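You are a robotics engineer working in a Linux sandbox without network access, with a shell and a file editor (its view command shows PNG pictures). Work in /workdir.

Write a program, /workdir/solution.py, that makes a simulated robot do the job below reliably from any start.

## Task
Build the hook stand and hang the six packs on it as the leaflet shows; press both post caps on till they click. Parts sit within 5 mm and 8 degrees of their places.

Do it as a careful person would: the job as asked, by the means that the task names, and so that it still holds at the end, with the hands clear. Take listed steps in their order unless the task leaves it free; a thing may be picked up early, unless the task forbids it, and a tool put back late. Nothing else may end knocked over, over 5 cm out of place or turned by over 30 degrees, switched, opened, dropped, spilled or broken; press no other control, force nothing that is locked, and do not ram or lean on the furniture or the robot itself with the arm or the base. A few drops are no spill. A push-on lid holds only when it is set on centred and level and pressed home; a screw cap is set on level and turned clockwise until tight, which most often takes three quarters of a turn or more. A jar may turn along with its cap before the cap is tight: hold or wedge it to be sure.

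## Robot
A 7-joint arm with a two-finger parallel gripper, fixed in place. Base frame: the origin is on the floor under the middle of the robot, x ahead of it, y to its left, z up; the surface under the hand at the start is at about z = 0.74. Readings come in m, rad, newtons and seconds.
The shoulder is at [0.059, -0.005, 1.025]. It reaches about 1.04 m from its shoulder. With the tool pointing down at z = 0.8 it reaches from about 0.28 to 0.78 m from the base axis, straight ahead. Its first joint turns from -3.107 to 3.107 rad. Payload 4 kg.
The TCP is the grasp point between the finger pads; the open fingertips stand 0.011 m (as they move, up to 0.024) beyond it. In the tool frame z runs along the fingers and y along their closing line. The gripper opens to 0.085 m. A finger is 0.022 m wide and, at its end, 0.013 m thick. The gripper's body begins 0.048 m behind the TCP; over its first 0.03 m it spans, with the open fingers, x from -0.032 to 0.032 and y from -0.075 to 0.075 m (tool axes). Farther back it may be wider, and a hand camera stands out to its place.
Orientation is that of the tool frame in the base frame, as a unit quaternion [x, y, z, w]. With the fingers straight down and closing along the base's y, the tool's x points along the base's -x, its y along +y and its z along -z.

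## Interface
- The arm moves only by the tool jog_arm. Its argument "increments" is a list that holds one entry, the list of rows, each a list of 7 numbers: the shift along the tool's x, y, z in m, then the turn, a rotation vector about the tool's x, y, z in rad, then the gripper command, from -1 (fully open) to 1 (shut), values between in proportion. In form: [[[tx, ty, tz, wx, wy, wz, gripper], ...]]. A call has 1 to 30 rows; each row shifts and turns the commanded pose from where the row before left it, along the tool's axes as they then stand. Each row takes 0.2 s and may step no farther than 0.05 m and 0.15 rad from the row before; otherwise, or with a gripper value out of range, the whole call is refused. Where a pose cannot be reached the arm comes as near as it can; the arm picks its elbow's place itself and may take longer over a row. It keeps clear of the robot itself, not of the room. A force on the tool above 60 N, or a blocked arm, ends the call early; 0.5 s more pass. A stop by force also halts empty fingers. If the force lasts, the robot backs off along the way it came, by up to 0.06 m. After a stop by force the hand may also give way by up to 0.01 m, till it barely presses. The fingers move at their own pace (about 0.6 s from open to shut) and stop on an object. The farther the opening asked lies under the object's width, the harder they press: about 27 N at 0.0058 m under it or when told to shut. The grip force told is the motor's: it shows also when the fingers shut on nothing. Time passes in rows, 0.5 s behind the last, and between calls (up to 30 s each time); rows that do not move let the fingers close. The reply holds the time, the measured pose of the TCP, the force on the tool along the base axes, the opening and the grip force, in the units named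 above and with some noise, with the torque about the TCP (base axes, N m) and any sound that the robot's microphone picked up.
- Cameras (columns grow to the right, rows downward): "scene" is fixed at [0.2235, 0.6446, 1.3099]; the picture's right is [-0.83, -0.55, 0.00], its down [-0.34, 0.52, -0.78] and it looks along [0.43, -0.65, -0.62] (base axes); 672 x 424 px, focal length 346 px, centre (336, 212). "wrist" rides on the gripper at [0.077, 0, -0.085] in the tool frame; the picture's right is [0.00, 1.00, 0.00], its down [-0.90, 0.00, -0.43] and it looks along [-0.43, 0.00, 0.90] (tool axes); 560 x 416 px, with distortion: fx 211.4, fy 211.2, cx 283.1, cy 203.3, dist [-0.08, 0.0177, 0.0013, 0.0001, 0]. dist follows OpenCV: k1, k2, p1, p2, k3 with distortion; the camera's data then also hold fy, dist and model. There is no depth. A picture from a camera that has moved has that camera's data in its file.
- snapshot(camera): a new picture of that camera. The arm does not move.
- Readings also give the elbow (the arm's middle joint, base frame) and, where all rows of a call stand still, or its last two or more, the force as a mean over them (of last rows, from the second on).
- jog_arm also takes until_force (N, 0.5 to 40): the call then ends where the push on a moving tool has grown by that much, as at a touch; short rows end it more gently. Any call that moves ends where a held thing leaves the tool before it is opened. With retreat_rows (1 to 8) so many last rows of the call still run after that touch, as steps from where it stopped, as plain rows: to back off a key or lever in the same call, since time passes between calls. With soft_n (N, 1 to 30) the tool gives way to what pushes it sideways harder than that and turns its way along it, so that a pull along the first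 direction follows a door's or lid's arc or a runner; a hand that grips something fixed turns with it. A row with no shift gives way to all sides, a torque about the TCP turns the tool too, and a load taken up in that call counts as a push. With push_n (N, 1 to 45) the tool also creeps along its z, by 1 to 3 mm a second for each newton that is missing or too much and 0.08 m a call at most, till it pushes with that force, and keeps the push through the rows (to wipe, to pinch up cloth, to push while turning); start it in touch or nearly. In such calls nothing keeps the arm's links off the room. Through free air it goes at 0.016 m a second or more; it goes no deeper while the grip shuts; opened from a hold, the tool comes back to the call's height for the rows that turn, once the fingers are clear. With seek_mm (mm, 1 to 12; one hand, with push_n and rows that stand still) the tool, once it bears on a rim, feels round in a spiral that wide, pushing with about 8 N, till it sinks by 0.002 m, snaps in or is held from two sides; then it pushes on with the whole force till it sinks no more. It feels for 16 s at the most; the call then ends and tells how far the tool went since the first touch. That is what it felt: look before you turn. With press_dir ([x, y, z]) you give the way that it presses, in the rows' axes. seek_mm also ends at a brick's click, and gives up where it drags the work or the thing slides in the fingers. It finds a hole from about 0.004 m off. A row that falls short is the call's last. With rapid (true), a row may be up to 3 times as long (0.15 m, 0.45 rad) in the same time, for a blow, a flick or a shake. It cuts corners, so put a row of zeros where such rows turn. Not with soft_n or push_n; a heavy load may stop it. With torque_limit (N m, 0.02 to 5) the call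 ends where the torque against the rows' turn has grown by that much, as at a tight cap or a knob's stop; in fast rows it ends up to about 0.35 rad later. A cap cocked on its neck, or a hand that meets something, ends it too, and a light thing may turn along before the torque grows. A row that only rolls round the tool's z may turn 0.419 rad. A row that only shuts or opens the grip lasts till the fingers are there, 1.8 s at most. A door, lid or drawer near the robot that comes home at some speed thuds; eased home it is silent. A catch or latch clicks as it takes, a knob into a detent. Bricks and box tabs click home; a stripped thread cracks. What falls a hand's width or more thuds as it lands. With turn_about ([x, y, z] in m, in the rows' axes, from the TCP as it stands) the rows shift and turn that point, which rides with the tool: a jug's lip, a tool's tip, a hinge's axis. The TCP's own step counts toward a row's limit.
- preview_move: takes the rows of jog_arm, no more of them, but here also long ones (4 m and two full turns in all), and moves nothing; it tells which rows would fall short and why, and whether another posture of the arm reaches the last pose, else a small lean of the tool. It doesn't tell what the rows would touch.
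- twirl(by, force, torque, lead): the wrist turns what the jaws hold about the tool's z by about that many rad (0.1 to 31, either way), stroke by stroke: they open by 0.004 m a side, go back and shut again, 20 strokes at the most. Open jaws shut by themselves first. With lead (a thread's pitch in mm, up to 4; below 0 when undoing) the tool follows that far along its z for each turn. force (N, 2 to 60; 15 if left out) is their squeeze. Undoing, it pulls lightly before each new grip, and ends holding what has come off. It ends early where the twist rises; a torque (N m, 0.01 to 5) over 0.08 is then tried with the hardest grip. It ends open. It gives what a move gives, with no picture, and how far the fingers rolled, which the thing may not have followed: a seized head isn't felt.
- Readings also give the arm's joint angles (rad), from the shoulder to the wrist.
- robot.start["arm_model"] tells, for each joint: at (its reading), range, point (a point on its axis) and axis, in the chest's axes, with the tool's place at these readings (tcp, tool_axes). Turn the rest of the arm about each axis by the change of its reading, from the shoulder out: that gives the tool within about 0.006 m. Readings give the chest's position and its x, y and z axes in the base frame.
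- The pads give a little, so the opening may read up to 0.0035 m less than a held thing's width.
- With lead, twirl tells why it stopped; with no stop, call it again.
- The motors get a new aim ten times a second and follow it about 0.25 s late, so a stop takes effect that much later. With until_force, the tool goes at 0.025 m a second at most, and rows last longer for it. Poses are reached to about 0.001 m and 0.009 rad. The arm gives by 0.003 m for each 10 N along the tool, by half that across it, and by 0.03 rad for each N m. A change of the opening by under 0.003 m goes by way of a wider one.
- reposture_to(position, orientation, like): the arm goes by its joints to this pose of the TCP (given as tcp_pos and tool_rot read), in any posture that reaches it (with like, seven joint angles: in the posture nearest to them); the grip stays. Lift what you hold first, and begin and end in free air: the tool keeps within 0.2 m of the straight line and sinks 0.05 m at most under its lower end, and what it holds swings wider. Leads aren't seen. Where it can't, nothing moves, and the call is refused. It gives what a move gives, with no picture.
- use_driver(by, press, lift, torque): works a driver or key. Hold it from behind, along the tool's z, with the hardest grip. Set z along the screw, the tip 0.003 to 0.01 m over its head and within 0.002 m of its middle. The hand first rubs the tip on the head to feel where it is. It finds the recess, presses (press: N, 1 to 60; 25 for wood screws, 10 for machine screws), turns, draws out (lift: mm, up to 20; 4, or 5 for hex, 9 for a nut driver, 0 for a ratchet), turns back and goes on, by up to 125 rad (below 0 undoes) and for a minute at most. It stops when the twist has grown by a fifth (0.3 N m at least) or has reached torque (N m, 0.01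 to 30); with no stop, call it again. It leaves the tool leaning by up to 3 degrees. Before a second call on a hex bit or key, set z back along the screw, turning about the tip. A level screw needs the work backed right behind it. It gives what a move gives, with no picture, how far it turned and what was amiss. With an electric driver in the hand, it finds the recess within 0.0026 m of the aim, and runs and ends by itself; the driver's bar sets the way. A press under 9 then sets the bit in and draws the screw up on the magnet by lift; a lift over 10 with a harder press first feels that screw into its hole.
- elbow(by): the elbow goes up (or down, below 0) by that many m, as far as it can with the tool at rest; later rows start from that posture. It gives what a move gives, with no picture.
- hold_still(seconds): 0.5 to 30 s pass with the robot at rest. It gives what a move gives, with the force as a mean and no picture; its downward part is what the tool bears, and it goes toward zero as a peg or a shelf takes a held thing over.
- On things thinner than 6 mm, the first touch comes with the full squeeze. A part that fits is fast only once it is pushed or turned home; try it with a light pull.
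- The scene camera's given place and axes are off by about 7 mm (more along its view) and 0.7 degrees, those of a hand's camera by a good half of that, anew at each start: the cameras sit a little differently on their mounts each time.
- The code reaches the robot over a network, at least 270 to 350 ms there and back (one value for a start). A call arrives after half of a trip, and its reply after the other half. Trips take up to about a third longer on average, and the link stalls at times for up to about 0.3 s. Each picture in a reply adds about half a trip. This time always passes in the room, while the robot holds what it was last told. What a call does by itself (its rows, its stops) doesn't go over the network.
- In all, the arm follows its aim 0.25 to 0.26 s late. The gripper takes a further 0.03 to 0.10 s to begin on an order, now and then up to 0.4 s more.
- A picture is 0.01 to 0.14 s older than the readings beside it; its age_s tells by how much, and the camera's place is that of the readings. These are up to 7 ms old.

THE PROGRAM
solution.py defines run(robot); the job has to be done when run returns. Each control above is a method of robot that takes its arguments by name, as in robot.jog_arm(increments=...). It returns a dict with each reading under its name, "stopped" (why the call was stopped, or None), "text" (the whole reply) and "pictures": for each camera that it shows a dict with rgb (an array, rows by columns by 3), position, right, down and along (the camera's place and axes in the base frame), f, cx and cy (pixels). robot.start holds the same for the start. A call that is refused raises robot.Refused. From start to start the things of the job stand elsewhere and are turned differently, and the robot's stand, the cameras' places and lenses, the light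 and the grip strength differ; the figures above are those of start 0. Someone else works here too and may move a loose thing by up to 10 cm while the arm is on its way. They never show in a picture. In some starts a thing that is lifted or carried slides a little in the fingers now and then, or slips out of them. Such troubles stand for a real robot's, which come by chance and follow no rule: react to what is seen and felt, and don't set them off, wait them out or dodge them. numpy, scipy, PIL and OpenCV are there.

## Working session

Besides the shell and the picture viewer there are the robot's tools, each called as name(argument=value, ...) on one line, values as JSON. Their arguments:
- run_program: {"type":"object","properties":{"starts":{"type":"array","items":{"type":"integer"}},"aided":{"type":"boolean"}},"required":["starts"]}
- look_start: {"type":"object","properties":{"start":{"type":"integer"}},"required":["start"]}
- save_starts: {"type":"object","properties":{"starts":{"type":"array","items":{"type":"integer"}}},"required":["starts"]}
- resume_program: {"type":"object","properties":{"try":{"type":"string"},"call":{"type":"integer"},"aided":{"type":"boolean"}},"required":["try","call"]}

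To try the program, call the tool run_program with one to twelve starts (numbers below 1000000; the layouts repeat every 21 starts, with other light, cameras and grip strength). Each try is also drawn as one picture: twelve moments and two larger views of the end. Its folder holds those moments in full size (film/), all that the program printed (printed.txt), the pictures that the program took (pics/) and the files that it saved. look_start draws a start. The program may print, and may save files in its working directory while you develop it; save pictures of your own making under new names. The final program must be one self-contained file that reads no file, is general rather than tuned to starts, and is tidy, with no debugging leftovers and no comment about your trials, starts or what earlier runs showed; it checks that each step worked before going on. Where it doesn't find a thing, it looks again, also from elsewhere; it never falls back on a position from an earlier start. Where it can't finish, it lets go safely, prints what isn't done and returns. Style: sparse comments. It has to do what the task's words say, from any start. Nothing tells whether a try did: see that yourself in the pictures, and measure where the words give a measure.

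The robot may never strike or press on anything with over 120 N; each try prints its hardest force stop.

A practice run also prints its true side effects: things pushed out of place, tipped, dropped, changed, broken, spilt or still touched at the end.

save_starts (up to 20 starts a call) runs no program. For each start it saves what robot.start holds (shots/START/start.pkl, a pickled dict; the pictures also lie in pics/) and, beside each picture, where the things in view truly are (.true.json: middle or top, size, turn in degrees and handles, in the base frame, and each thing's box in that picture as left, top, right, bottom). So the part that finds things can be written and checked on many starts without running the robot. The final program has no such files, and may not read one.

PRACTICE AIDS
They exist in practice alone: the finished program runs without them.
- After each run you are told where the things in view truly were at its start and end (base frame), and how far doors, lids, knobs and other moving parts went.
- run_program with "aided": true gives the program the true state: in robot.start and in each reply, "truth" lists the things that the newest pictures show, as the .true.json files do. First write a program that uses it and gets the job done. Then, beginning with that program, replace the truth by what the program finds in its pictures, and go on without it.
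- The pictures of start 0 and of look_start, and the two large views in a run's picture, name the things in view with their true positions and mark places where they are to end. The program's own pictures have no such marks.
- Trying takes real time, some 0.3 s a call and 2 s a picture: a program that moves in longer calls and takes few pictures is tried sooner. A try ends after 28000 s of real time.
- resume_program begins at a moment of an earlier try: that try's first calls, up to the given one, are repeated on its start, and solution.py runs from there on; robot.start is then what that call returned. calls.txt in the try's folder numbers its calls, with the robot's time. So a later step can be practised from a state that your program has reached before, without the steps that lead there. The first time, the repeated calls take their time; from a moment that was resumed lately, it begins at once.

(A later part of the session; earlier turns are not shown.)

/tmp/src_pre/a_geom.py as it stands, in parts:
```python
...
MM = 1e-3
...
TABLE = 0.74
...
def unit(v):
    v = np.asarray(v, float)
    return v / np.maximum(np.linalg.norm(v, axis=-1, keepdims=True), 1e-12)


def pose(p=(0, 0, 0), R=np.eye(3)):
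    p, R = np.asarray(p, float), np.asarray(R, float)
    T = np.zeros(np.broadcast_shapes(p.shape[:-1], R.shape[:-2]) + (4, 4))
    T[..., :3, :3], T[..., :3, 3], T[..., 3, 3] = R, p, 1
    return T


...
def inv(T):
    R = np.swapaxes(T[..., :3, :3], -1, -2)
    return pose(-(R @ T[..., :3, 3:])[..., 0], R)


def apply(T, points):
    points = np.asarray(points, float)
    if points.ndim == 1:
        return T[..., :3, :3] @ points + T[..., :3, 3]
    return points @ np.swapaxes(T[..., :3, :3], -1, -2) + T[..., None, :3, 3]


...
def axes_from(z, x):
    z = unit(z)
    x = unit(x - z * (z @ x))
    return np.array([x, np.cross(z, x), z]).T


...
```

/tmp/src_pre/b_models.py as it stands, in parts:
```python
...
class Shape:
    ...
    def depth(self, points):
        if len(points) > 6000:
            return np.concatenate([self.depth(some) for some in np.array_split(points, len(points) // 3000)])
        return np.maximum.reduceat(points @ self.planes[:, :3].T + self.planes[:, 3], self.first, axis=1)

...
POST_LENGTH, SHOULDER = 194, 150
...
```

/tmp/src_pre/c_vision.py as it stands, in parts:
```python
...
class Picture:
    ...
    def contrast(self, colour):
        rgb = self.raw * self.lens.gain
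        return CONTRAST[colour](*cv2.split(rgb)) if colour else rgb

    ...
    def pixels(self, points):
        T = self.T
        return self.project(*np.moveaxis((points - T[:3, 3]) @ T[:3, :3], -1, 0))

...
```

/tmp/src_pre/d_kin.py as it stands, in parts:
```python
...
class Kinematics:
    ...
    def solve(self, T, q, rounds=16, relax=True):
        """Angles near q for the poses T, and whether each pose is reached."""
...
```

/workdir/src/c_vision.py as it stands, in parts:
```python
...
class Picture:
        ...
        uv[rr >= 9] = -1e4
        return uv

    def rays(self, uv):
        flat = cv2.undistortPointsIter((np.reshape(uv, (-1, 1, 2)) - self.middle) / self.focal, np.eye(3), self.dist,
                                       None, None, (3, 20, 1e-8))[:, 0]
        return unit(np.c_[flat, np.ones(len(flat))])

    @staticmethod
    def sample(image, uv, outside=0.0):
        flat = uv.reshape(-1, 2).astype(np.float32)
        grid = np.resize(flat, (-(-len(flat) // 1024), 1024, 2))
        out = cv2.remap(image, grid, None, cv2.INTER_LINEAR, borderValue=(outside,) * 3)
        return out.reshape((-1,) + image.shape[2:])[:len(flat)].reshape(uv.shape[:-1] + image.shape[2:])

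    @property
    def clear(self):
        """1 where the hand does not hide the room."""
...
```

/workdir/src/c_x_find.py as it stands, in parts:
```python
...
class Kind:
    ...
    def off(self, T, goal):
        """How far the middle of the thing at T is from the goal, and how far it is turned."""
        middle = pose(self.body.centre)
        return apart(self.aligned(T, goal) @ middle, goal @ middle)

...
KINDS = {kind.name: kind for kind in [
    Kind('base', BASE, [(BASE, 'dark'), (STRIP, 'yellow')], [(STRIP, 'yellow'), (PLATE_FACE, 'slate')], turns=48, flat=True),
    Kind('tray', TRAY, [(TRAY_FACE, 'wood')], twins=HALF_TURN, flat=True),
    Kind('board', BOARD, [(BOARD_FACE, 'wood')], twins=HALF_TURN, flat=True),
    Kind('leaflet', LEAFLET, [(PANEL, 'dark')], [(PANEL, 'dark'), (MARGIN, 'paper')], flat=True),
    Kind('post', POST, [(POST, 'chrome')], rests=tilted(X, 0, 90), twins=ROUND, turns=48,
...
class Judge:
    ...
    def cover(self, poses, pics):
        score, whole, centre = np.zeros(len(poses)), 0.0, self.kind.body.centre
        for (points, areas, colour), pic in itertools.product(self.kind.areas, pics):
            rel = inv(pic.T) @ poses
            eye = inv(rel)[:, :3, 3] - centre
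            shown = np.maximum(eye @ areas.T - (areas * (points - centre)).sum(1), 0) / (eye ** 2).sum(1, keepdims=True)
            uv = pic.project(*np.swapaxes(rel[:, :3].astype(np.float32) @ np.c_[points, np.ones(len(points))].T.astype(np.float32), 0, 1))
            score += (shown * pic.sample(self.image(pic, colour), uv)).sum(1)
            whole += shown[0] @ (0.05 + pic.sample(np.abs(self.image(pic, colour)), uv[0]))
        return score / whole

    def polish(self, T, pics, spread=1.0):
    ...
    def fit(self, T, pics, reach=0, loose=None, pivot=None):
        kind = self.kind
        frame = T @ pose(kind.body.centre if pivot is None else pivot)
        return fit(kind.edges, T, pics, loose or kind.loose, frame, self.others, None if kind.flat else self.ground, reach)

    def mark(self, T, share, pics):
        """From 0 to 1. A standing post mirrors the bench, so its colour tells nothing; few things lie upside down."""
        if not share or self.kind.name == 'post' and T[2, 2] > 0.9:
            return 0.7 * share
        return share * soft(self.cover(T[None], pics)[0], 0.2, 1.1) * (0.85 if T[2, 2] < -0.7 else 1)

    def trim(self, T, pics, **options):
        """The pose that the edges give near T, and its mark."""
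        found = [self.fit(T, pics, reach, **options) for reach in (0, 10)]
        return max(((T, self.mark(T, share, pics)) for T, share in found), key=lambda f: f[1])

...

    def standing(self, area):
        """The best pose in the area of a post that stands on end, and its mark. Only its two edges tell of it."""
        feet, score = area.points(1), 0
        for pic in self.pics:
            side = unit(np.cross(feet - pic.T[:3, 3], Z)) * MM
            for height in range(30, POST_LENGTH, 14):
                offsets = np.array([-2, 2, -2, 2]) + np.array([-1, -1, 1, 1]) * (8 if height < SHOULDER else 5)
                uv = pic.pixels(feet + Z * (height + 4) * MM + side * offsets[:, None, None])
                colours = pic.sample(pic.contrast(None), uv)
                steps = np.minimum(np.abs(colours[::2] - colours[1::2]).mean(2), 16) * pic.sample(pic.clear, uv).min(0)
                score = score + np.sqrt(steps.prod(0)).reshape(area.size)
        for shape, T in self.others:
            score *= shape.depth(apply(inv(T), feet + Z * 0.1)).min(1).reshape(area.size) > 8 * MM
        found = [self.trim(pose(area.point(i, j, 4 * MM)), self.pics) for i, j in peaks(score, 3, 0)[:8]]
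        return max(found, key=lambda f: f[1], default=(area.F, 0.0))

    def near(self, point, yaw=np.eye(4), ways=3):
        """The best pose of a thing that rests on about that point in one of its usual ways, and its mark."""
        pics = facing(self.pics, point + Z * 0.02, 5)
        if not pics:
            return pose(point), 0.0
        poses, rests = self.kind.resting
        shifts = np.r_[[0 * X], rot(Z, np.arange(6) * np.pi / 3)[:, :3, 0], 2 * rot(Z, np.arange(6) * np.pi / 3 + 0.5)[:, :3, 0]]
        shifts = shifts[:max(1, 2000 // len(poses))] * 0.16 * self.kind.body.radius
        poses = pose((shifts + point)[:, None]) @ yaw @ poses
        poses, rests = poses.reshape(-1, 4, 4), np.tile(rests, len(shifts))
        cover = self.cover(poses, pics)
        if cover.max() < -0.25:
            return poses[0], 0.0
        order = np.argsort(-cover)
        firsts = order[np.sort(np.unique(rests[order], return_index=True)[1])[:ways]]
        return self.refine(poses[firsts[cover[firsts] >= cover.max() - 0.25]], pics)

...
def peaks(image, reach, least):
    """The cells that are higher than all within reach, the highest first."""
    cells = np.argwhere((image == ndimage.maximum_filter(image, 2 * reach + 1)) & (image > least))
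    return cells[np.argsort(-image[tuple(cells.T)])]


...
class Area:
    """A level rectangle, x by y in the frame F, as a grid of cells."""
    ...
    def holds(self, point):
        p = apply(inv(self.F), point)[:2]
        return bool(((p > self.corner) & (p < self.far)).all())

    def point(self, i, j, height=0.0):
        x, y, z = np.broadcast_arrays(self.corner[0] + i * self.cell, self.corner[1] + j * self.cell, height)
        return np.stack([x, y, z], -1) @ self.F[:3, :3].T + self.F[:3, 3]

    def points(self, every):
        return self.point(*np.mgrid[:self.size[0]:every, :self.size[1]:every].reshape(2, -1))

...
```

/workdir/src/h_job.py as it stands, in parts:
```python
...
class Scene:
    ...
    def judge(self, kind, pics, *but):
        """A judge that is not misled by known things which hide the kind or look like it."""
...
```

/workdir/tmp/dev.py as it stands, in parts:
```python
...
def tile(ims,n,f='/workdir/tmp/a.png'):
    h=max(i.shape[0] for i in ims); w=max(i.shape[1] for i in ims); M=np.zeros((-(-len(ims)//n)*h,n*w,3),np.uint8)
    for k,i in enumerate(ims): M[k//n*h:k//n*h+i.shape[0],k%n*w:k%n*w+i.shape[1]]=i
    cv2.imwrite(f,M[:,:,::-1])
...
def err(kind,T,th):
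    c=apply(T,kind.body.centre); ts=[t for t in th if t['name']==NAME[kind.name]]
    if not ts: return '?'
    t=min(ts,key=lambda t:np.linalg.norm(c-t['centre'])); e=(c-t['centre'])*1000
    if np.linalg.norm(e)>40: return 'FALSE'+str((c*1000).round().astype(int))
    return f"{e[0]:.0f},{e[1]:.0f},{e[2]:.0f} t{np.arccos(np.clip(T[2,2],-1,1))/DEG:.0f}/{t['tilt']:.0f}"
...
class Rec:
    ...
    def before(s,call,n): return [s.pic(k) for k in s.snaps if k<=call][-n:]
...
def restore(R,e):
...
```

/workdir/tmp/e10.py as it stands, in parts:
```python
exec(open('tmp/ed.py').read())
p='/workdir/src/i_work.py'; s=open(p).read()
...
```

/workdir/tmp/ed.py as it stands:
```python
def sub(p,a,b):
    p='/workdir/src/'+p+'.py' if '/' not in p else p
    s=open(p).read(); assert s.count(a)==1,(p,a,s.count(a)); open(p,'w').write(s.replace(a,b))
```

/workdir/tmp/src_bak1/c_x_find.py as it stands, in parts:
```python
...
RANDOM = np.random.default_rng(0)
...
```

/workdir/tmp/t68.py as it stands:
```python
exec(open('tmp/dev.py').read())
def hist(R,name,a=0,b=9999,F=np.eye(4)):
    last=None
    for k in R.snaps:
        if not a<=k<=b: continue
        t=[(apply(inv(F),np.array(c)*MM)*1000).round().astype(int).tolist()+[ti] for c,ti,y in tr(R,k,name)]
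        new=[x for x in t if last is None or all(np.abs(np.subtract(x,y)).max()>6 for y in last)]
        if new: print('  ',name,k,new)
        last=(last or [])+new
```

```bash
cd /workdir; export OMP_NUM_THREADS=1 OPENBLAS_NUM_THREADS=1; tail -22 runs/019_start149/log.txt | grep -E "File|Error" | cut -c1-120; sed -n '/^def edge_profiles/,/^def calibrate/p' src/c_vision.py; python3 -c "
import cv2; print(cv2.__version__, hasattr(cv2,'createLineSegmentDetector'))"; grep -l "STAGED post" runs/01[789]*/log.txt | tr '\n' ' '
```

```text
  File "solution.py", line 2395, in advance
  File "solution.py", line 2349, in fill
  File "solution.py", line 2206, in fetch
  File "solution.py", line 1703, in locate
  File "solution.py", line 1662, in inspect
  File "solution.py", line 761, in refine
ValueError: max() iterable argument is empty
def edge_profiles(shape, colour, T, pic, steps, others):
    """The shape's visible edge points, how each shifts across its edge in the picture as it moves, and
    how strong an edge the picture has at the given pixel offsets from it."""
    colour = colour if colour in CONTRAST else None
    eye = apply(inv(T), pic.T[:3, 3])
    sight = shape.edge - eye
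    front_a, front_b = (shape.side_a * sight).sum(1) < 0, (shape.side_b * sight).sum(1) < 0
    rim = (front_a != front_b) & ~shape.mark
    crease = front_a & front_b & shape.sharp & ~shape.mark & (colour is None)
    keep = np.nonzero(rim | crease | shape.mark & ((shape.side_a * unit(sight)).sum(1) < -0.2))[0]
    keep = keep[pic.in_frame(pic.pixels(apply(T, shape.edge[keep])))]
    across = np.cross(unit(sight[keep]), shape.along[keep])
    wide = np.linalg.norm(across, axis=1) > 0.25
    keep, across = keep[wide], unit(across[wide])
    out = np.where(shape.mark[keep, None], shape.side_b[keep], shape.side_a[keep] + shape.side_b[keep])
    across *= np.sign((across * out).sum(1))[:, None]
    local = shape.edge[keep]
    seen = ~shape.blocks(eye, local, -0.1 * MM) & ~pic.hides(apply(T, local), others)
    if colour:
        seen &= shape.mark[keep] | ~shape.blocks(eye, local + across * 1.5 * MM, short=-1)
    points, keep, across = apply(T, local[seen]), keep[seen], across[seen] @ T[:3, :3].T
    if not len(points):
        return points, points, np.zeros((0, len(steps)), np.float32)
    uv = pic.pixels(points)
    slope = np.stack([pic.pixels(points + d * 1e-5) - uv for d in np.eye(3)], -1) / 1e-5
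    tangent = unit(np.einsum('nij,nj->ni', slope, shape.along[keep] @ T[:3, :3].T))
    normal = tangent[:, ::-1] * [1, -1]
    normal *= np.sign(np.einsum('ni,nij,nj->n', normal, slope, across))[:, None]
    spots = uv[:, None] + steps[:, None] * normal[:, None]
    profile = sum(pic.sample(pic.contrast(colour), spots + side * tangent[:, None]) for side in (-1, 0, 1)) / 3
    rise = ndimage.gaussian_filter1d(profile, 1.2, axis=1, order=1, mode='nearest') * 2
    response = np.maximum(-rise, 0) if colour else np.sqrt((rise ** 2).mean(2))
    return points, np.einsum('ni,nij->nj', normal, slope), response * pic.in_frame(spots, 2)


def pixel_steps(span):
    return np.arange(-np.ceil(span) - 2, np.ceil(span) + 2.1, 0.5, dtype=np.float32)


def edge_matches(shape, colour, T, pic, span, others=()):
    """Like edge_profiles, but gives the offset and the firmness of the best edge within span pixels."""
    steps = pixel_steps(span)
    points, slope, response = edge_profiles(shape, colour, T, pic, steps, others)
    before, here, after, steps = response[:, :-2], response[:, 1:-1], response[:, 2:], steps[1:-1]
    peak = (here >= before) & (here > after) & (np.abs(steps) <= span)
    merit = (peak * here) ** (1.0 if colour in CONTRAST else 0.5) * np.exp(-(steps / span) ** 2)
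    i, k = np.arange(len(points)), merit.argmax(1)
    a, b, c = before[i, k], here[i, k], after[i, k]
    offset = steps[k] + 0.25 * np.clip((a - c) / np.minimum(a - 2 * b + c, -1e-6), -1, 1)
    return points, slope, offset, soft(b, 4, 5) * (merit[i, k] > 0)


def motion_rows(points, slope, T):
    g, p = slope @ T[:3, :3], apply(inv(T), points)
    return np.c_[g, np.cross(p, g)]


def robust_step(J, offset, weight, span, stiffness, pull, stops=None):
    """The motion that best explains the offsets; stops are rows and gaps that may not fall below zero."""
    x, scale, pressed = np.zeros(J.shape[1]), span, False
    rows, gaps = stops or (np.zeros((0, len(x))), np.zeros(0))
    for _ in range(5):
        w = weight / (1 + ((offset - J @ x) / scale) ** 2) ** 2
        pressed = pressed | (gaps + rows @ x < -0.3 * MM)
        firm = rows.T * pressed * 3e8 / max(pressed.sum(), 1)
        x = np.linalg.solve((J.T * w) @ J + firm @ rows + np.diag(stiffness), (J.T * w) @ offset - firm @ gaps + pull)
        scale = max(scale * 0.7, 0.7)
    return x


def best_overlay(J, response, steps, sigma, stops):
    """The motion, of about sigma at most, that lays the edge points best on the picture's edges."""
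    merit = (response / (response + 5)).astype(np.float32)
    first = np.arange(len(J))[:, None] * len(steps)
    J, rows, gaps = (J * sigma * 2).astype(np.float32), stops[0] * sigma, stops[1][:, None]
    found = []
    for _ in range(3):
        mean, spread = np.zeros(6), np.eye(6)
        for blur in np.geomspace(steps[-1] / 3, 0.5, 9):
            eased = cv2.GaussianBlur(cv2.dilate(merit, np.ones((1, 2 * int(blur) + 1))), (0, 1), 1.5 * blur)
            x = RANDOM.multivariate_normal(mean, spread, 200, method='cholesky').T
            k = np.clip(J @ x.astype(np.float32) + len(steps) / 2, 0, len(steps) - 1).astype(np.intp)
            score = eased.take(first + k).mean(0) - 0.004 * (x ** 2).sum(0) - 25 * np.maximum(-gaps - rows @ x, 0).max(0, initial=0)
            best = x[:, np.argsort(-score)[:20]]
            mean, spread = best.mean(1), 0.85 * np.cov(best) + 0.2 * spread
        found.append((score.max(), mean * sigma))
    return max(found, key=lambda f: f[0])[1]


def fit(looks, T, pics, loose, frame=None, others=(), ground=None, reach=0):
    """Refines the pose T by the edges in the pictures; gives it and the share of its edges that were found.

    loose says in mm and degrees, along the axes of frame, how far the pose may well be off. With reach, a search
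    over that many pixels comes first. ground gives the points of a pose that may not sink and their room below.
    """
    T, frame = (untwist(twist(A)) for A in (T, T if frame is None else frame))
    start, count = T, 0
    rel, sigma = inv(T) @ frame, np.array(loose) * np.repeat([MM, DEG], 3)
    for k, span in enumerate([reach] * bool(reach) + [3, 2, 2]):
        F, wide = T @ rel, reach and k == 0
        found = [edge_profiles(shape, colour, T, pic, pixel_steps(span), others) if wide else
                 edge_matches(shape, colour, T, pic, span, others) for shape, colour in looks for pic in pics]
        if sum(len(f[0]) for f in found) < 8:
            return start, 0.0
        points, slope, *seen = (np.concatenate(f) for f in zip(*found))
        feet, gaps = ground(T) if ground else (np.zeros((0, 3)), np.zeros(0))
        J, stops = motion_rows(points, slope, F), (motion_rows(feet, np.tile(Z, (len(feet), 1)), F), gaps)
        if wide:
            some = slice(None, None, len(J) // 500 + 1)
            x = best_overlay(J[some], seen[0][some], pixel_steps(span), sigma, stops)
        else:
            x = robust_step(J, *seen, span * 0.6, 6 / sigma ** 2, 6 / sigma ** 2 * twist(inv(F) @ frame), stops)
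        T, count = F @ untwist(x) @ inv(rel), max(count, len(J))
    slack = np.maximum(1, 0.6 * MM * np.linalg.norm(slope, axis=1))
    return T, float(seen[1] @ np.exp(-((seen[0] - J @ x) / slack) ** 2)) / count


def calibrate(lens, things, pics):
4.12.0 True
runs/017_start107/log.txt runs/017_start108/log.txt runs/017_start112/log.txt runs/017_start118/log.txt runs/018_start126/log.txt runs/018_start127/log.txt runs/018_start130/log.txt runs/018_start135/log.txt runs/018_start136/log.txt runs/018_start140/log.txt runs/018_start143/log.txt runs/019_start147/log.txt runs/019_start148/log.txt runs/019_start149/log.txt runs/019_start150/log.txt runs/019_start155/log.txt runs/019_start157/log.txt runs/019_start158/log.txt 
```

```bash
cd /workdir; export OMP_NUM_THREADS=1 OPENBLAS_NUM_THREADS=1; cat > tmp/e11.py <<'E'
exec(open('tmp/ed.py').read())
p='/workdir/src/c_x_find.py'; s=open(p).read()
a=s.index('    def standing(self, area):'); b=s.index('    def near(self')
s=s[:a]+'''    def flanks(self, feet, axes):
        """How plainly the two edges show of a post that rises from each of the feet along its axis."""
        score = 0
        for pic in self.pics:
            side = unit(np.cross(feet - pic.T[:3, 3], axes)) * MM
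            for height in range(30, POST_LENGTH, 14):
                offsets = np.array([-2, 2, -2, 2]) + np.array([-1, -1, 1, 1]) * (8 if height < SHOULDER else 5)
                uv = pic.pixels(feet + axes * height * MM + side * offsets[:, None, None])
                colours = pic.sample(pic.contrast(None), uv)
                steps = np.minimum(np.abs(colours[::2] - colours[1::2]).mean(2), 16) * pic.sample(pic.clear, uv).min(0)
                score = score + np.sqrt(steps.prod(0))
        for shape, T in self.others:
            score *= np.minimum(*(shape.depth(apply(inv(T), feet + axes * height)).min(1) for height in (0.06, 0.13))) > 4 * MM
        return score

    def crossings(self):
        """Feet and axes of the posts whose edges could be a straight line from each of the last two pictures."""
        a, b = self.pics[-2:]
        ends = [a.lines()[:, None], b.lines()[None]]
        normals = np.broadcast_arrays(*(unit(np.cross(rays[..., 0, :], rays[..., 1, :])) for rays in ends))
        axes = np.cross(*normals)
        steep = np.abs(axes[..., 2]) > 0.15
        planes, axes = np.stack([*normals, np.broadcast_to(Z, axes.shape)], -2)[steep], unit(axes * axes[..., 2:])[steep]
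        levels = np.c_[planes[:, 0] @ a.T[:3, 3], planes[:, 1] @ b.T[:3, 3], np.full(len(planes), TABLE + 6 * MM)]
        feet = np.linalg.solve(planes, (levels + np.array([[[s, t, 0]] for s in (-8, 8) for t in (-8, 8)]) * MM)[..., None])[..., 0]
        near = axes[:, 2] > 0.3
        for pic, rays in zip((a, b), ends):
            ray = np.broadcast_to(rays.mean(-2), normals[0].shape)[steep]
            across = np.cross(ray, np.cross(axes, ray))
            near &= np.abs(((pic.T[:3, 3] - feet[0]) * across).sum(1) / (axes * across).sum(1) - 0.1) < 0.1
        return feet[:, near].reshape(-1, 3), np.tile(axes[near], (4, 1))

    def standing(self, area):
        """The best pose in the area of a post that stands on end or leans, and its mark. Only its edges tell of it."""
        score = self.flanks(area.points(1) + Z * 4 * MM, Z).reshape(area.size)
        poses = [pose(area.point(i, j, 4 * MM)) for i, j in peaks(score, 3, 0)[:6]]
        feet, axes = self.crossings() if len(self.pics) > 1 else np.zeros((2, 0, 3))
        for count in (300, 100, 50, 50) if len(feet) else ():
            best = np.argsort(-self.flanks(feet, axes))[:count]
            jolts = RANDOM.normal(size=(2, 12, len(best), 3)) * (2, 2, 0) * MM * np.linspace(0, 1.5, 12)[:, None, None]
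            feet, axes = (feet[best] + jolts[0]).reshape(-1, 3), unit(axes[best] + (jolts[1] - jolts[0]) / 0.19).reshape(-1, 3)
        for k in np.argsort(-self.flanks(feet, axes))[:200] if len(feet) else ():
            T = pose(feet[k], axes_from(axes[k], X))
            poses += [T] * all(self.kind.off(T, other)[0] > 10 * MM for other in poses)
        found = [self.trim(T, self.pics) for T in poses[:12] if area.holds(T[:3, 3])]
        return max(found, key=lambda f: f[1], default=(area.F, 0.0))

'''+s[b:]
s=s.replace("        return score / whole\n","        return score / max(whole, 1e-12)\n")
open(p,'w').write(s)
sub('c_vision','''    @staticmethod
    def sample(''','''    def lines(self):
        """The longest straight edges, each as the rays to its two ends."""
        found = [cv2.createLineSegmentDetector().detect(channel)[0] for channel in cv2.split(self.raw)[::2]]
        ends = np.concatenate([np.zeros((1, 1, 4)) + (0, 0, 1, 1)] + [some for some in found if some is not None]).reshape(-1, 2, 2)
        ends = ends[np.argsort(-np.linalg.norm(ends[:, 0] - ends[:, 1], axis=1))[:400]]
        return self.rays(ends).reshape(-1, 2, 3) @ self.T[:3, :3].T

    @staticmethod
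    def sample(''')
E
python3 tmp/e11.py; cat > tmp/t98.py <<'E'
exec(open('tmp/t68.py').read())
run=sys.argv[1]; R=Rec(run); K=KINDS['post']
for c in map(int,sys.argv[2:]):
    e=[e for e in R.events if e['call']<=c][-1]; j=restore(R,e)
    for p in j.parts:
        if p is j.held or p.lost: p.T=None; p.last=p.last if p.lost else j.arm.T[:3,3]; part=p
    j.held=j.arm.load=None
    for n in (2,4):
        pics=R.before(c,n); t0=time.time(); J=j.judge(K,pics); ne=len(J.crossings()[0])
        T,m=J.standing(Area(pose(np.r_[part.last[:2],TABLE]),(-.22,.22),(-.22,.22)))
        print(c,n,'hyp',ne,round(time.time()-t0,1),'s mark',round(m,2),'share',round(J.fit(T,pics)[1],2),'cover',J.cover(T[None],pics).round(2),err(K,T,pics[-1].truth))
E
python3 tmp/t98.py 019_start149 119 126 134 142 150 178 192
```

```text
119 2 hyp 10360 1.9 s mark 0.32 share 0.48 cover [-0.27] -0,8,6 t3/25
119 4 hyp 10360 2.2 s mark 0.34 share 0.48 cover [-0.88] FALSE[ 525 -279  845]
126 2 hyp 9324 1.7 s mark 0.5 share 0.71 cover [-0.15] -0,-1,0 t25/25
126 4 hyp 9324 2.0 s mark 0.49 share 0.7 cover [-0.22] -0,-1,-0 t25/25
134 2 hyp 9444 1.9 s mark 0.26 share 0.38 cover [-0.61] -2,-19,6 t2/25
134 4 hyp 9444 3.7 s mark 0.5 share 0.72 cover [-0.26] -0,-1,-0 t26/25
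142 2 hyp 4448 2.0 s mark 0.22 share 0.32 cover [-0.8] FALSE[ 532 -340  841]
142 4 hyp 4448 2.1 s mark 0.18 share 0.25 cover [-0.58] -1,-1,6 t0/25
150 2 hyp 11932 1.8 s mark 0.48 share 0.69 cover [-0.38] -1,-0,0 t25/25
150 4 hyp 11932 2.6 s mark 0.49 share 0.7 cover [-0.28] -0,-0,0 t25/25
178 2 hyp 7020 1.9 s mark 0.24 share 0.43 cover [-0.37] -2,10,6 t6/25
178 4 hyp 7020 2.4 s mark 0.53 share 0.75 cover [-0.3] -0,-1,-0 t25/25
192 2 hyp 9548 1.5 s mark 0.21 share 0.3 cover [-0.9] FALSE[ 629 -108  842]
192 4 hyp 9548 2.2 s mark 0.19 share 0.28 cover [-0.84] FALSE[712 -55 845]
```

```bash
cd /workdir && ls && wc -l src/*.py && cat build.sh
```

```text
build.sh
data.pkl
log.txt
pics
runs
shots
solution.py
src
start0
tmp
    94 src/a_geom.py
   194 src/b_models.py
   332 src/c_vision.py
   358 src/c_x_find.py
    91 src/d_kin.py
    66 src/e_world.py
   252 src/f_arm.py
   101 src/g_grips.py
   324 src/h_job.py
   719 src/i_work.py
  2531 total
#!/bin/bash
cd /workdir
if [ "$1" = final ]; then cat src/*.py | grep -v '#dbg' > solution.py; else cat src/*.py tmp/harness.py > solution.py; fi
```

```bash
cd /workdir && cat src/h_job.py
```

```text
# ---------------------------------------------------------------- what is where

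COUNTS = {'sign': 1, 'blue': 2, 'green': 2, 'orange': 2, 'cap': 2, 'bar': 1, 'hook': 3}
WEAK, SURE, CERTAIN = 0.18, 0.3, 0.42
LOW, TALL = (bulk(box(3000, 3000, (-500, top))) for top in (112, 215))


class Part:
    """A part of the kit. A lost one is sought round the point last; its old pose is still kept clear of.

    doubts counts down the tries that are left to get it out of the stand's way. least is the mark that shows it to
    be still at its place. failed and duds are the grips by which and the places at which it could not be taken.
    """

    def __init__(self, kind, T=None, last=None):
        self.kind, self.T, self.last, self.least = kind, T, last, SURE
        self.slot, self.pics, self.failed, self.duds = None, [], [], []
        self.doubts = 0 if kind.name in ('post', 'bar', 'sign') else 6

    @property
    def lost(self):
        return self.last is not None

    @property
    def centre(self):
        return self.last if self.lost else apply(self.T, self.kind.body.centre)

    def missed(self, reason):
        """Notes a vain try at taking the part; gives the trouble to raise."""
        self.duds.append(self.centre)
        return Trouble(reason)

    def worth(self, mark, T):
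        """A sighting's mark, less what speaks against its place."""
        centre = apply(T, self.kind.body.centre)
        doubts = sum(np.linalg.norm(centre - dud) < 0.04 for dud in self.duds)
        return mark * 0.75 ** (doubts * (mark < 0.6)) if mark > WEAK else 0


class Scene:
    """What is where, and the looking that it takes to know."""

    def __init__(self, robot):
        self.arm = Arm(robot, self.obstacles, self.clutter, self.hazard)
        self.fixed, self.parts, self.held = [(bulk(box(3000, 3000, (-100, 300))), pose(Z * TABLE))], [], None
        self.stand = self.top = self.tray = self.board = self.leaflet = self.bench = None

    def things(self, *but):
        return [(part.kind.body, part.T) for part in self.parts if part.T is not None and part not in (self.held, *but)]

    def obstacles(self, *but):
        return self.fixed + ([] if self.stand is None else [(BASE, self.stand)]) + self.things(*but)

    def clutter(self):
        """Up to where things may stand that are not known."""
        return [(TALL if any(part.lost and part.kind.name == 'post' for part in self.parts) else LOW, pose(Z * TABLE))]

    def hazard(self, points):
        """How ill a part would land from each of the points: off the bench's edge, or in the stand."""
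        over_stand = (np.abs(apply(inv(self.stand), points)[:, :2]) < (0.15, 0.07)).all(1)
        return 6 * soft(-apply(inv(self.tray), points)[:, :2], (0.15, 0.725), 0.11).max(1) + 1.5 * over_stand

    def loose(self, *but):
        return [part for part in self.parts if not part.slot and part not in (self.held, *but)]

    def has(self, name):
        """How many parts of that kind are on the stand."""
        return sum(part.kind.name == name for part in self.parts if part.slot)

    def judge(self, kind, pics, *but):
        """A judge that is not misled by known things which hide the kind or look like it."""
        others = self.things(*but, *[part for part in self.parts if part.lost])
        others += {'hook': [(RACK, self.tray), (LEAFLET, self.leaflet)], 'sign': [(STRIP, self.stand)],
                   'post': [(RACK, self.tray), (LEAFLET, self.leaflet), (STRIP, self.stand)],
                   'bar': [(BASE, self.stand), (LEAFLET, self.leaflet)]}.get(kind.name, [])
        if self.arm.load:
            others += [(self.arm.load[0], pic.tool @ self.arm.load[1]) for pic in pics]
        return Judge(kind, pics, others, [(TRAY_FACE, self.tray), (BOARD_FACE, self.board), (BASE, self.stand)])

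    def views(self, *wishes):
        pics = [self.arm.view(target, distance, **options) for target, distance, options in wishes]
        return [pic for pic in pics if pic]

    def close_ups(self, point, count, distance, slant, besides=(), **options):
        pics = []
        for _ in range(count):
            pics += self.views((point, distance, dict(slant=slant, besides=[*besides, *pics], **options)))
        return pics

    def portraits(self, part, count=2, slant=0.5, besides=()):
        """Close-ups of a part, from across its length and past what stands about."""
        kind = part.kind
        return self.close_ups(apply(part.T, kind.body.centre), count, 0.13 + 0.7 * kind.body.radius, slant, besides,
                              hiders=self.obstacles(part), length=part.T[:3, :3] @ kind.length)

    def possible(self, kind, T, *but):
        """Whether a part can rest at T: not in the air, and not where one of its kind is known to be."""
        known = [part for part in self.parts if part.kind is kind and not part.lost and part not in (self.held, *but)]
        return (gap(shape_cloud(kind.body), T[None], self.obstacles(*but))[0] < 10 * MM
                and not any(kind.overlaps(T, part.T) for part in known))

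    def search(self, kind, pics, area, count=1, props=()):
        """Parts of the kind that are not known yet, as (pose, mark); none that would be inside a fixture."""
        found = self.judge(kind, pics).search(area, count + (5 if kind.name == 'hook' else 3), count, props)
        return [(T, mark) for T, mark in found if self.bench.holds(T[:3, 3]) and self.possible(kind, T)
                and LEAFLET.depth(apply(inv(self.leaflet) @ T, [kind.body.centre])).min() > -10 * MM
                and gap(shape_cloud(kind.body), T[None], self.fixed[3:])[0] > -12 * MM]

    def find_base(self, pics):
        area = Area(pose(Z * TABLE), (-0.1, 0.85), (-0.75, 0.8), 5 * MM)
        for bearing, radius in ((12, 0.45), (55, 0.45), (-35, 0.45), (30, 0.6), (-10, 0.6), (75, 0.4)):
            pics += self.views((apply(rot(Z, bearing * DEG), [radius, 0, TABLE]), 0.5, {}))
            balance(self.arm.lens, pics, area.points(2), 0.6)
            for T, mark in Judge(KINDS['base'], pics, []).search(area, 7)[:1]:
                note('base', mark)  #dbg
                if mark > 0.25:
                    return T
        raise Trouble('the base is nowhere to be seen')

    def find_fixtures(self, pics):
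        """The tray lies left of the base, the board right of it and the leaflet behind."""
        def facing_out(T, out):
            return T if T[:3, 0] @ out > 0 else T @ HALF_TURN[0]

        base, others = self.stand[:3, 3], [(BASE, self.stand)]
        radial = pose(base) @ rot(Z, heading(base))
        found = Judge(KINDS['tray'], pics, others).search(Area(radial, (-0.25, 0.35), (0.15, 0.45), 8 * MM), 2)
        if not found or found[0][1] < SURE:
            return False
        self.tray = facing_out(found[0][0], base)
        found = Judge(KINDS['board'], pics, others).search(Area(self.tray, (-0.15, 0.15), (-0.75, -0.45), 8 * MM), 2)
        if not found or found[0][1] < SURE:
            return False
        self.board = facing_out(found[0][0], self.tray[:3, 0])
        judge, near = Judge(KINDS['leaflet'], pics, []), facing(pics, apply(self.tray @ at(210, -300), PANEL.centre), 6)
        if not near:
            return False
        grid = np.array([self.tray @ at(x, y) @ rot(Z, a) for x in range(140, 300, 12) for y in range(-440, -170, 12) for a in (-0.1, 0, 0.1)])
        self.leaflet, mark = judge.trim(judge.polish(grid[judge.cover(grid, near).argmax()], near, 0.4), near)
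        note('fixtures', found[0][1], mark)  #dbg
        return mark > SURE

    def set_fixtures(self):
        self.bench = Area(self.tray, (-0.27, 0.4), (-0.8, 0.3))
        self.fixed = [(GROUND, pose(Z * TABLE)), (BOARD, self.board), (LEAFLET, self.leaflet)] + [
            (shape, self.tray) for shape in (TRAY, RACK, SHELVES, NEXT_BENCH)]

    def survey(self):
        arm, pics = self.arm, []
        arm.line(lifted(arm.T, max(1100 - arm.T[2, 3] / MM, 1)))
        self.stand = self.find_base(pics)
        base = self.stand[:3, 3]
        for spread, out, far in ((30, 0.1, 0.5), (42, 0.0, 0.52), (20, 0.15, 0.46)):
            pics += self.views(*[(apply(rot(Z, k * spread * DEG), base + unit(base * [1, 1, 0]) * out * (k == 0)), far, {})
                                 for k in (1, 0, -1)])
            balance(arm.lens, pics, Area(pose(base) @ rot(Z, heading(base)), (-0.12, 0.15), (-0.35, 0.35)).points(3))
            self.stand, = calibrate(arm.lens, [(KINDS['base'].edges, self.stand)], pics)
            if self.find_fixtures(pics):
                break
        else:
            raise Trouble('the tray, the board and the leaflet are not all to be seen')
        self.set_fixtures()
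        self.fixed += [(LOW, pose(Z * TABLE)), (bulk(box(180, (-100, 40), (0, 210))), self.board)]
        places = [(-170, -600), (90, -580), (-190, -380), (-190, -150), (-190, 90), (60, 130), (190, 60), (110, -90)]
        pics += self.views(*[(apply(self.tray @ at(*place), 0 * X), 0.33, {}) for place in places])
        out = heading(self.tray[:3, 0])
        pics += self.views(*[(base + self.tray[:3, 1] * aside, far, dict(roll=out + roll, wish=Z + self.tray[:3, :2] @ lean))
                             for aside, far, roll, lean in ((0.05, 0.24, np.pi / 2, (0, 0)), (0, 0.3, np.pi, (0, 0)),
                                                            (0, 0.3, 0.0, (-0.5, 0)), (-0.04, 0.24, -np.pi / 2, (0, 0.3)))])
        balance(arm.lens, pics, Area(self.tray, (-0.2, 0.18), (-0.76, -0.12)).points(3))
        self.stand, self.tray, self.board = calibrate(
            arm.lens, [(KINDS[name].edges, T) for name, T in (('base', self.stand), ('tray', self.tray), ('board', self.board))], pics)
        self.leaflet = Judge(KINDS['leaflet'], pics, []).trim(self.leaflet, facing(pics, apply(self.leaflet, PANEL.centre), 6))[0]
        self.set_fixtures()
        self.top, self.parts = self.stand, [Part(KINDS['post'], self.board @ T) for T in HOLDERS]
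        unsure = []
        for name, count in COUNTS.items():
            found = self.search(KINDS[name], pics, self.bench, count)
            note(name, *[mark for _, mark in found])  #dbg
            for T, mark in (found + [(None, 0)] * count)[:count]:
                self.parts.append(Part(KINDS[name], T) if mark > 0.15 else Part(KINDS[name], last=base))
                unsure += self.parts[-1:] * bool(mark < CERTAIN)
        for part in unsure:
            with contextlib.suppress(Trouble):
                self.locate(part)
        note('survey', dump=self)  #dbg

    def settled(self, part, T):
        """T without a lean that the part cannot have. A post's edges tell little of its height, so it is let down."""
        kind, middle = part.kind, pose(part.kind.body.centre)
        if kind.name != 'hook' and T[2, 2] > np.cos((12 if kind.name in ('cap', 'sign') else 4) * DEG):
            T = pose((T @ middle)[:3, 3], axes_from(Z, T[:3, 0])) @ inv(middle)
        if kind.name != 'post':
            return T
        if T[2, 2] > 0.9:
            return shifted(T, -Z * self.judge(kind, []).ground(T, 1)[1].min())
        pivot, pitches = pose(apply(T, Z * 0.08)), tilted(unit(np.cross(T[:3, 2], Z)), *sorted(range(-6, 7), key=abs))
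        poses = np.array([lifted(pivot @ pitch @ inv(pivot) @ T, mm) for mm in range(-10, 1) for pitch in pitches])
        k = np.argmax(gap(shape_cloud(POST), poses, self.obstacles(part), 1 * MM) > -0.7 * MM)
        return poses[k] if k >= len(pitches) else T

    def inspect(self, part):
        """Looks closely at where a loose part is thought to be; gives its mark, its pose and the pictures."""
        kind, low = part.kind, apply(part.T, part.kind.body.corners)[:, 2].min()
        foot = np.r_[apply(part.T, kind.body.centre)[:2], low if low > TABLE + 0.06 else TABLE]
        pics = self.portraits(part)
        judge = self.judge(kind, pics, part)
        found = [judge.trim(part.T, pics)]
        if kind.name != 'post' or found[0][1] < SURE or part.T[2, 2] < 0.9:
            found.append(judge.near(foot))
            if part.lost and max(mark for _, mark in found) < 0.6:
                found += [judge.refine([part.T], pics), judge.propped(foot, self.obstacles(part))]
        T, mark = max(found, key=lambda f: f[1] * self.possible(kind, f[0], part))
        if kind.name == 'post' and T[2, 2] < 0.9:
            T, mark = judge.lengthwise(T)
        if kind.name == 'cap' and mark > WEAK:
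            if abs(T[2, 2]) < 0.7:
                end = T[:3, 2] * np.sign(-T[:2, 2] @ T[:2, 3])
                pics += self.close_ups(apply(T, CAP.centre), 1, 0.14, 0, wish=end + Z, hiders=self.obstacles(part))
            T, mark = self.judge(kind, pics, part).open_end(T)
        T = self.settled(part, T)
        note('inspect', kind.name, *[f[1] for f in found], self.possible(kind, T, part), part=(part, T))  #dbg
        return mark * self.possible(kind, T, part), T, pics

    def berths(self, part):
        """The free holders and sockets near a lost post: it may have dropped into one, where it is hard to make out."""
        places = [self.board @ T for T in HOLDERS] + [self.stand @ at(x, POST_Y, POST_Z) for x in (-POST_X, POST_X)]
        taken = [other.centre for other in self.parts if other.kind is part.kind and not other.lost]
        return [T for T in places if part.kind.name == 'post' and np.linalg.norm((T[:3, 3] - part.last)[:2]) < 0.07
                and all(np.linalg.norm(apply(T, POST.centre) - centre) > 0.02 for centre in taken)]

    def candidates(self, part):
        """Poses that look like a lost part: round its last place, on top of the stand and all over the bench."""
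        yield from self.berths(part)
        below, aloft, pics = np.r_[part.last[:2], TABLE], apply(self.stand, Z * 0.17), []
        places = [apply(self.tray @ at(x, y), 0 * X) for x in (-170, 20, 200) for y in range(150, -760, -220)]
        places = [aloft] * self.has('bar') + sorted(places, key=lambda p: np.linalg.norm(p - below))
        for place, slant in [(below, 0.3), (below, 0.75)] + [(place, 0.3) for place in places]:
            pics = pics[-4:] + self.close_ups(place, 2, 0.3, slant, pics[-2:], hiders=self.obstacles(part))
            area = Area(pose(place), (-0.22, 0.22), (-0.22, 0.22))
            for T, mark in self.search(part.kind, pics, area, 1, self.obstacles(part))[:3]:
                note('candidate', part.kind.name, mark, T[:3, 3], part=(part, T))  #dbg
                if mark > WEAK:
                    yield T

    def locate(self, part):
        """Makes sure where a loose part is. A faint likeness is taken if seen twice, or when nothing better turns up."""
        found = [] if part.lost else [self.inspect(part)]
        if part.lost or part.worth(*found[0][:2]) < part.least:
            part.last, part.doubts, old = part.centre, 6 * (part.kind.name != 'post'), part.T
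            for T in self.candidates(part):
                part.T = T
                found.append(self.inspect(part))
                part.T = old
                alike = [part.worth(mark, A) for mark, A, _ in found if part.kind.off(A, found[-1][1])[0] < 6 * MM]
                if alike[-1] > CERTAIN or sum(worth > SURE for worth in alike) > 1:
                    break
        found = [f for f in found if part.worth(*f[:2])]
        if not found:
            raise Missing(f'a {part.kind.name} part is nowhere to be seen')
        mark, part.T, part.pics = max(found, key=lambda f: part.worth(*f[:2]))
        part.last, part.least = None, min(SURE, 0.7 * mark)

    def check_neighbours(self, part):
        """Looks in a part's close-ups whether the loose parts beside it still lie as they did."""
        for other in self.loose(part):
            if other.lost or np.linalg.norm(other.centre - part.centre) > 0.07 + other.kind.body.radius:
                continue
            T, mark = self.judge(other.kind, part.pics, other).trim(other.T, part.pics)
            note('neighbour', other.kind.name, mark, other.kind.off(T, other.T)[0] * 1000, part=(other, T))  #dbg
            if mark < SURE or other.kind.off(T, other.T)[0] > 3 * MM:
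                self.locate(other)

    def check_stand(self, pics):
        """Says whether the stand is where it was; if not, it is found anew, with all that is on it."""
        kind = KINDS['base']
        T, share = self.judge(kind, pics).fit(self.stand, pics)
        shift = np.linalg.norm(apply(T, STRIP.corners) - apply(self.stand, STRIP.corners), axis=1).max()
        note('stand', share, shift * 1000, twist(inv(self.stand) @ T) * 1000)  #dbg
        if share > 0.65 and shift < (3 if self.has('bar') else 1.5) * MM:
            return True
        pics = self.close_ups(self.stand[:3, 3], 2, 0.42, 0.3)
        T, share = self.judge(kind, pics).fit(self.stand, pics, 10)
        if share < 0.7:
            judge = self.judge(kind, pics, *[part for part in self.parts if part.slot])
            found = [judge.trim(self.stand, pics)] + judge.search(Area(self.stand, (-0.2, 0.2), (-0.2, 0.2), 5 * MM), 4)
            T, mark = max(found, key=lambda f: f[1])
            if mark < 0.25:
                raise Trouble('the stand is nowhere to be seen')
        self.move_stand(T)
        pics += self.close_ups(self.stand[:3, 3], 2, 0.3, 0.3)
        judge = self.judge(kind, pics)
        T, share = max((judge.fit(self.stand @ at(x), pics, 10) for x in (0, -15, 15)), key=lambda f: f[1])
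        note('stand anew', share, twist(inv(self.stand) @ T) * 1000)  #dbg
        if share > 0.55:
            self.move_stand(T)
        self.follow_lean(pics)
        return False

    def move_stand(self, T):
        self.move_top(T @ inv(self.stand) @ self.top)
        self.stand = T

    def move_top(self, T):
        motion, self.top = untwist(twist(T @ inv(self.top))), untwist(twist(T))
        for part in self.parts:
            if part.slot:
                part.T = motion @ part.T

    def follow_lean(self, pics):
        """The posts have play in their sockets, so the top of the stand leans as it is loaded."""
        if self.has('cap') < 2:
            return
        others = self.things(*[part for part in self.parts if part.kind.name in ('post', 'bar', 'cap')])
        others += [(self.arm.load[0], pic.tool @ self.arm.load[1]) for pic in pics if self.arm.load]
        pivot = at(0, POST_Y, 27)
        frames = [self.top @ pivot @ lean for lean in tilted(X, 0, 1.2, -1.2)]
        T, share = max((fit([(BAR_IN_PLACE, 'dark'), (CAPS_IN_PLACE, 'red')], F @ inv(pivot), pics,
                            (1.5, 0.1, 0.1, 0.7, 0.05, 0.5), F, others) for F in frames), key=lambda f: f[1])
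        note('lean', share, apply(inv(self.stand) @ T, np.array([0, 40, 172]) * MM) * 1000)  #dbg
        if share > 0.3:
            self.move_top(T)
```

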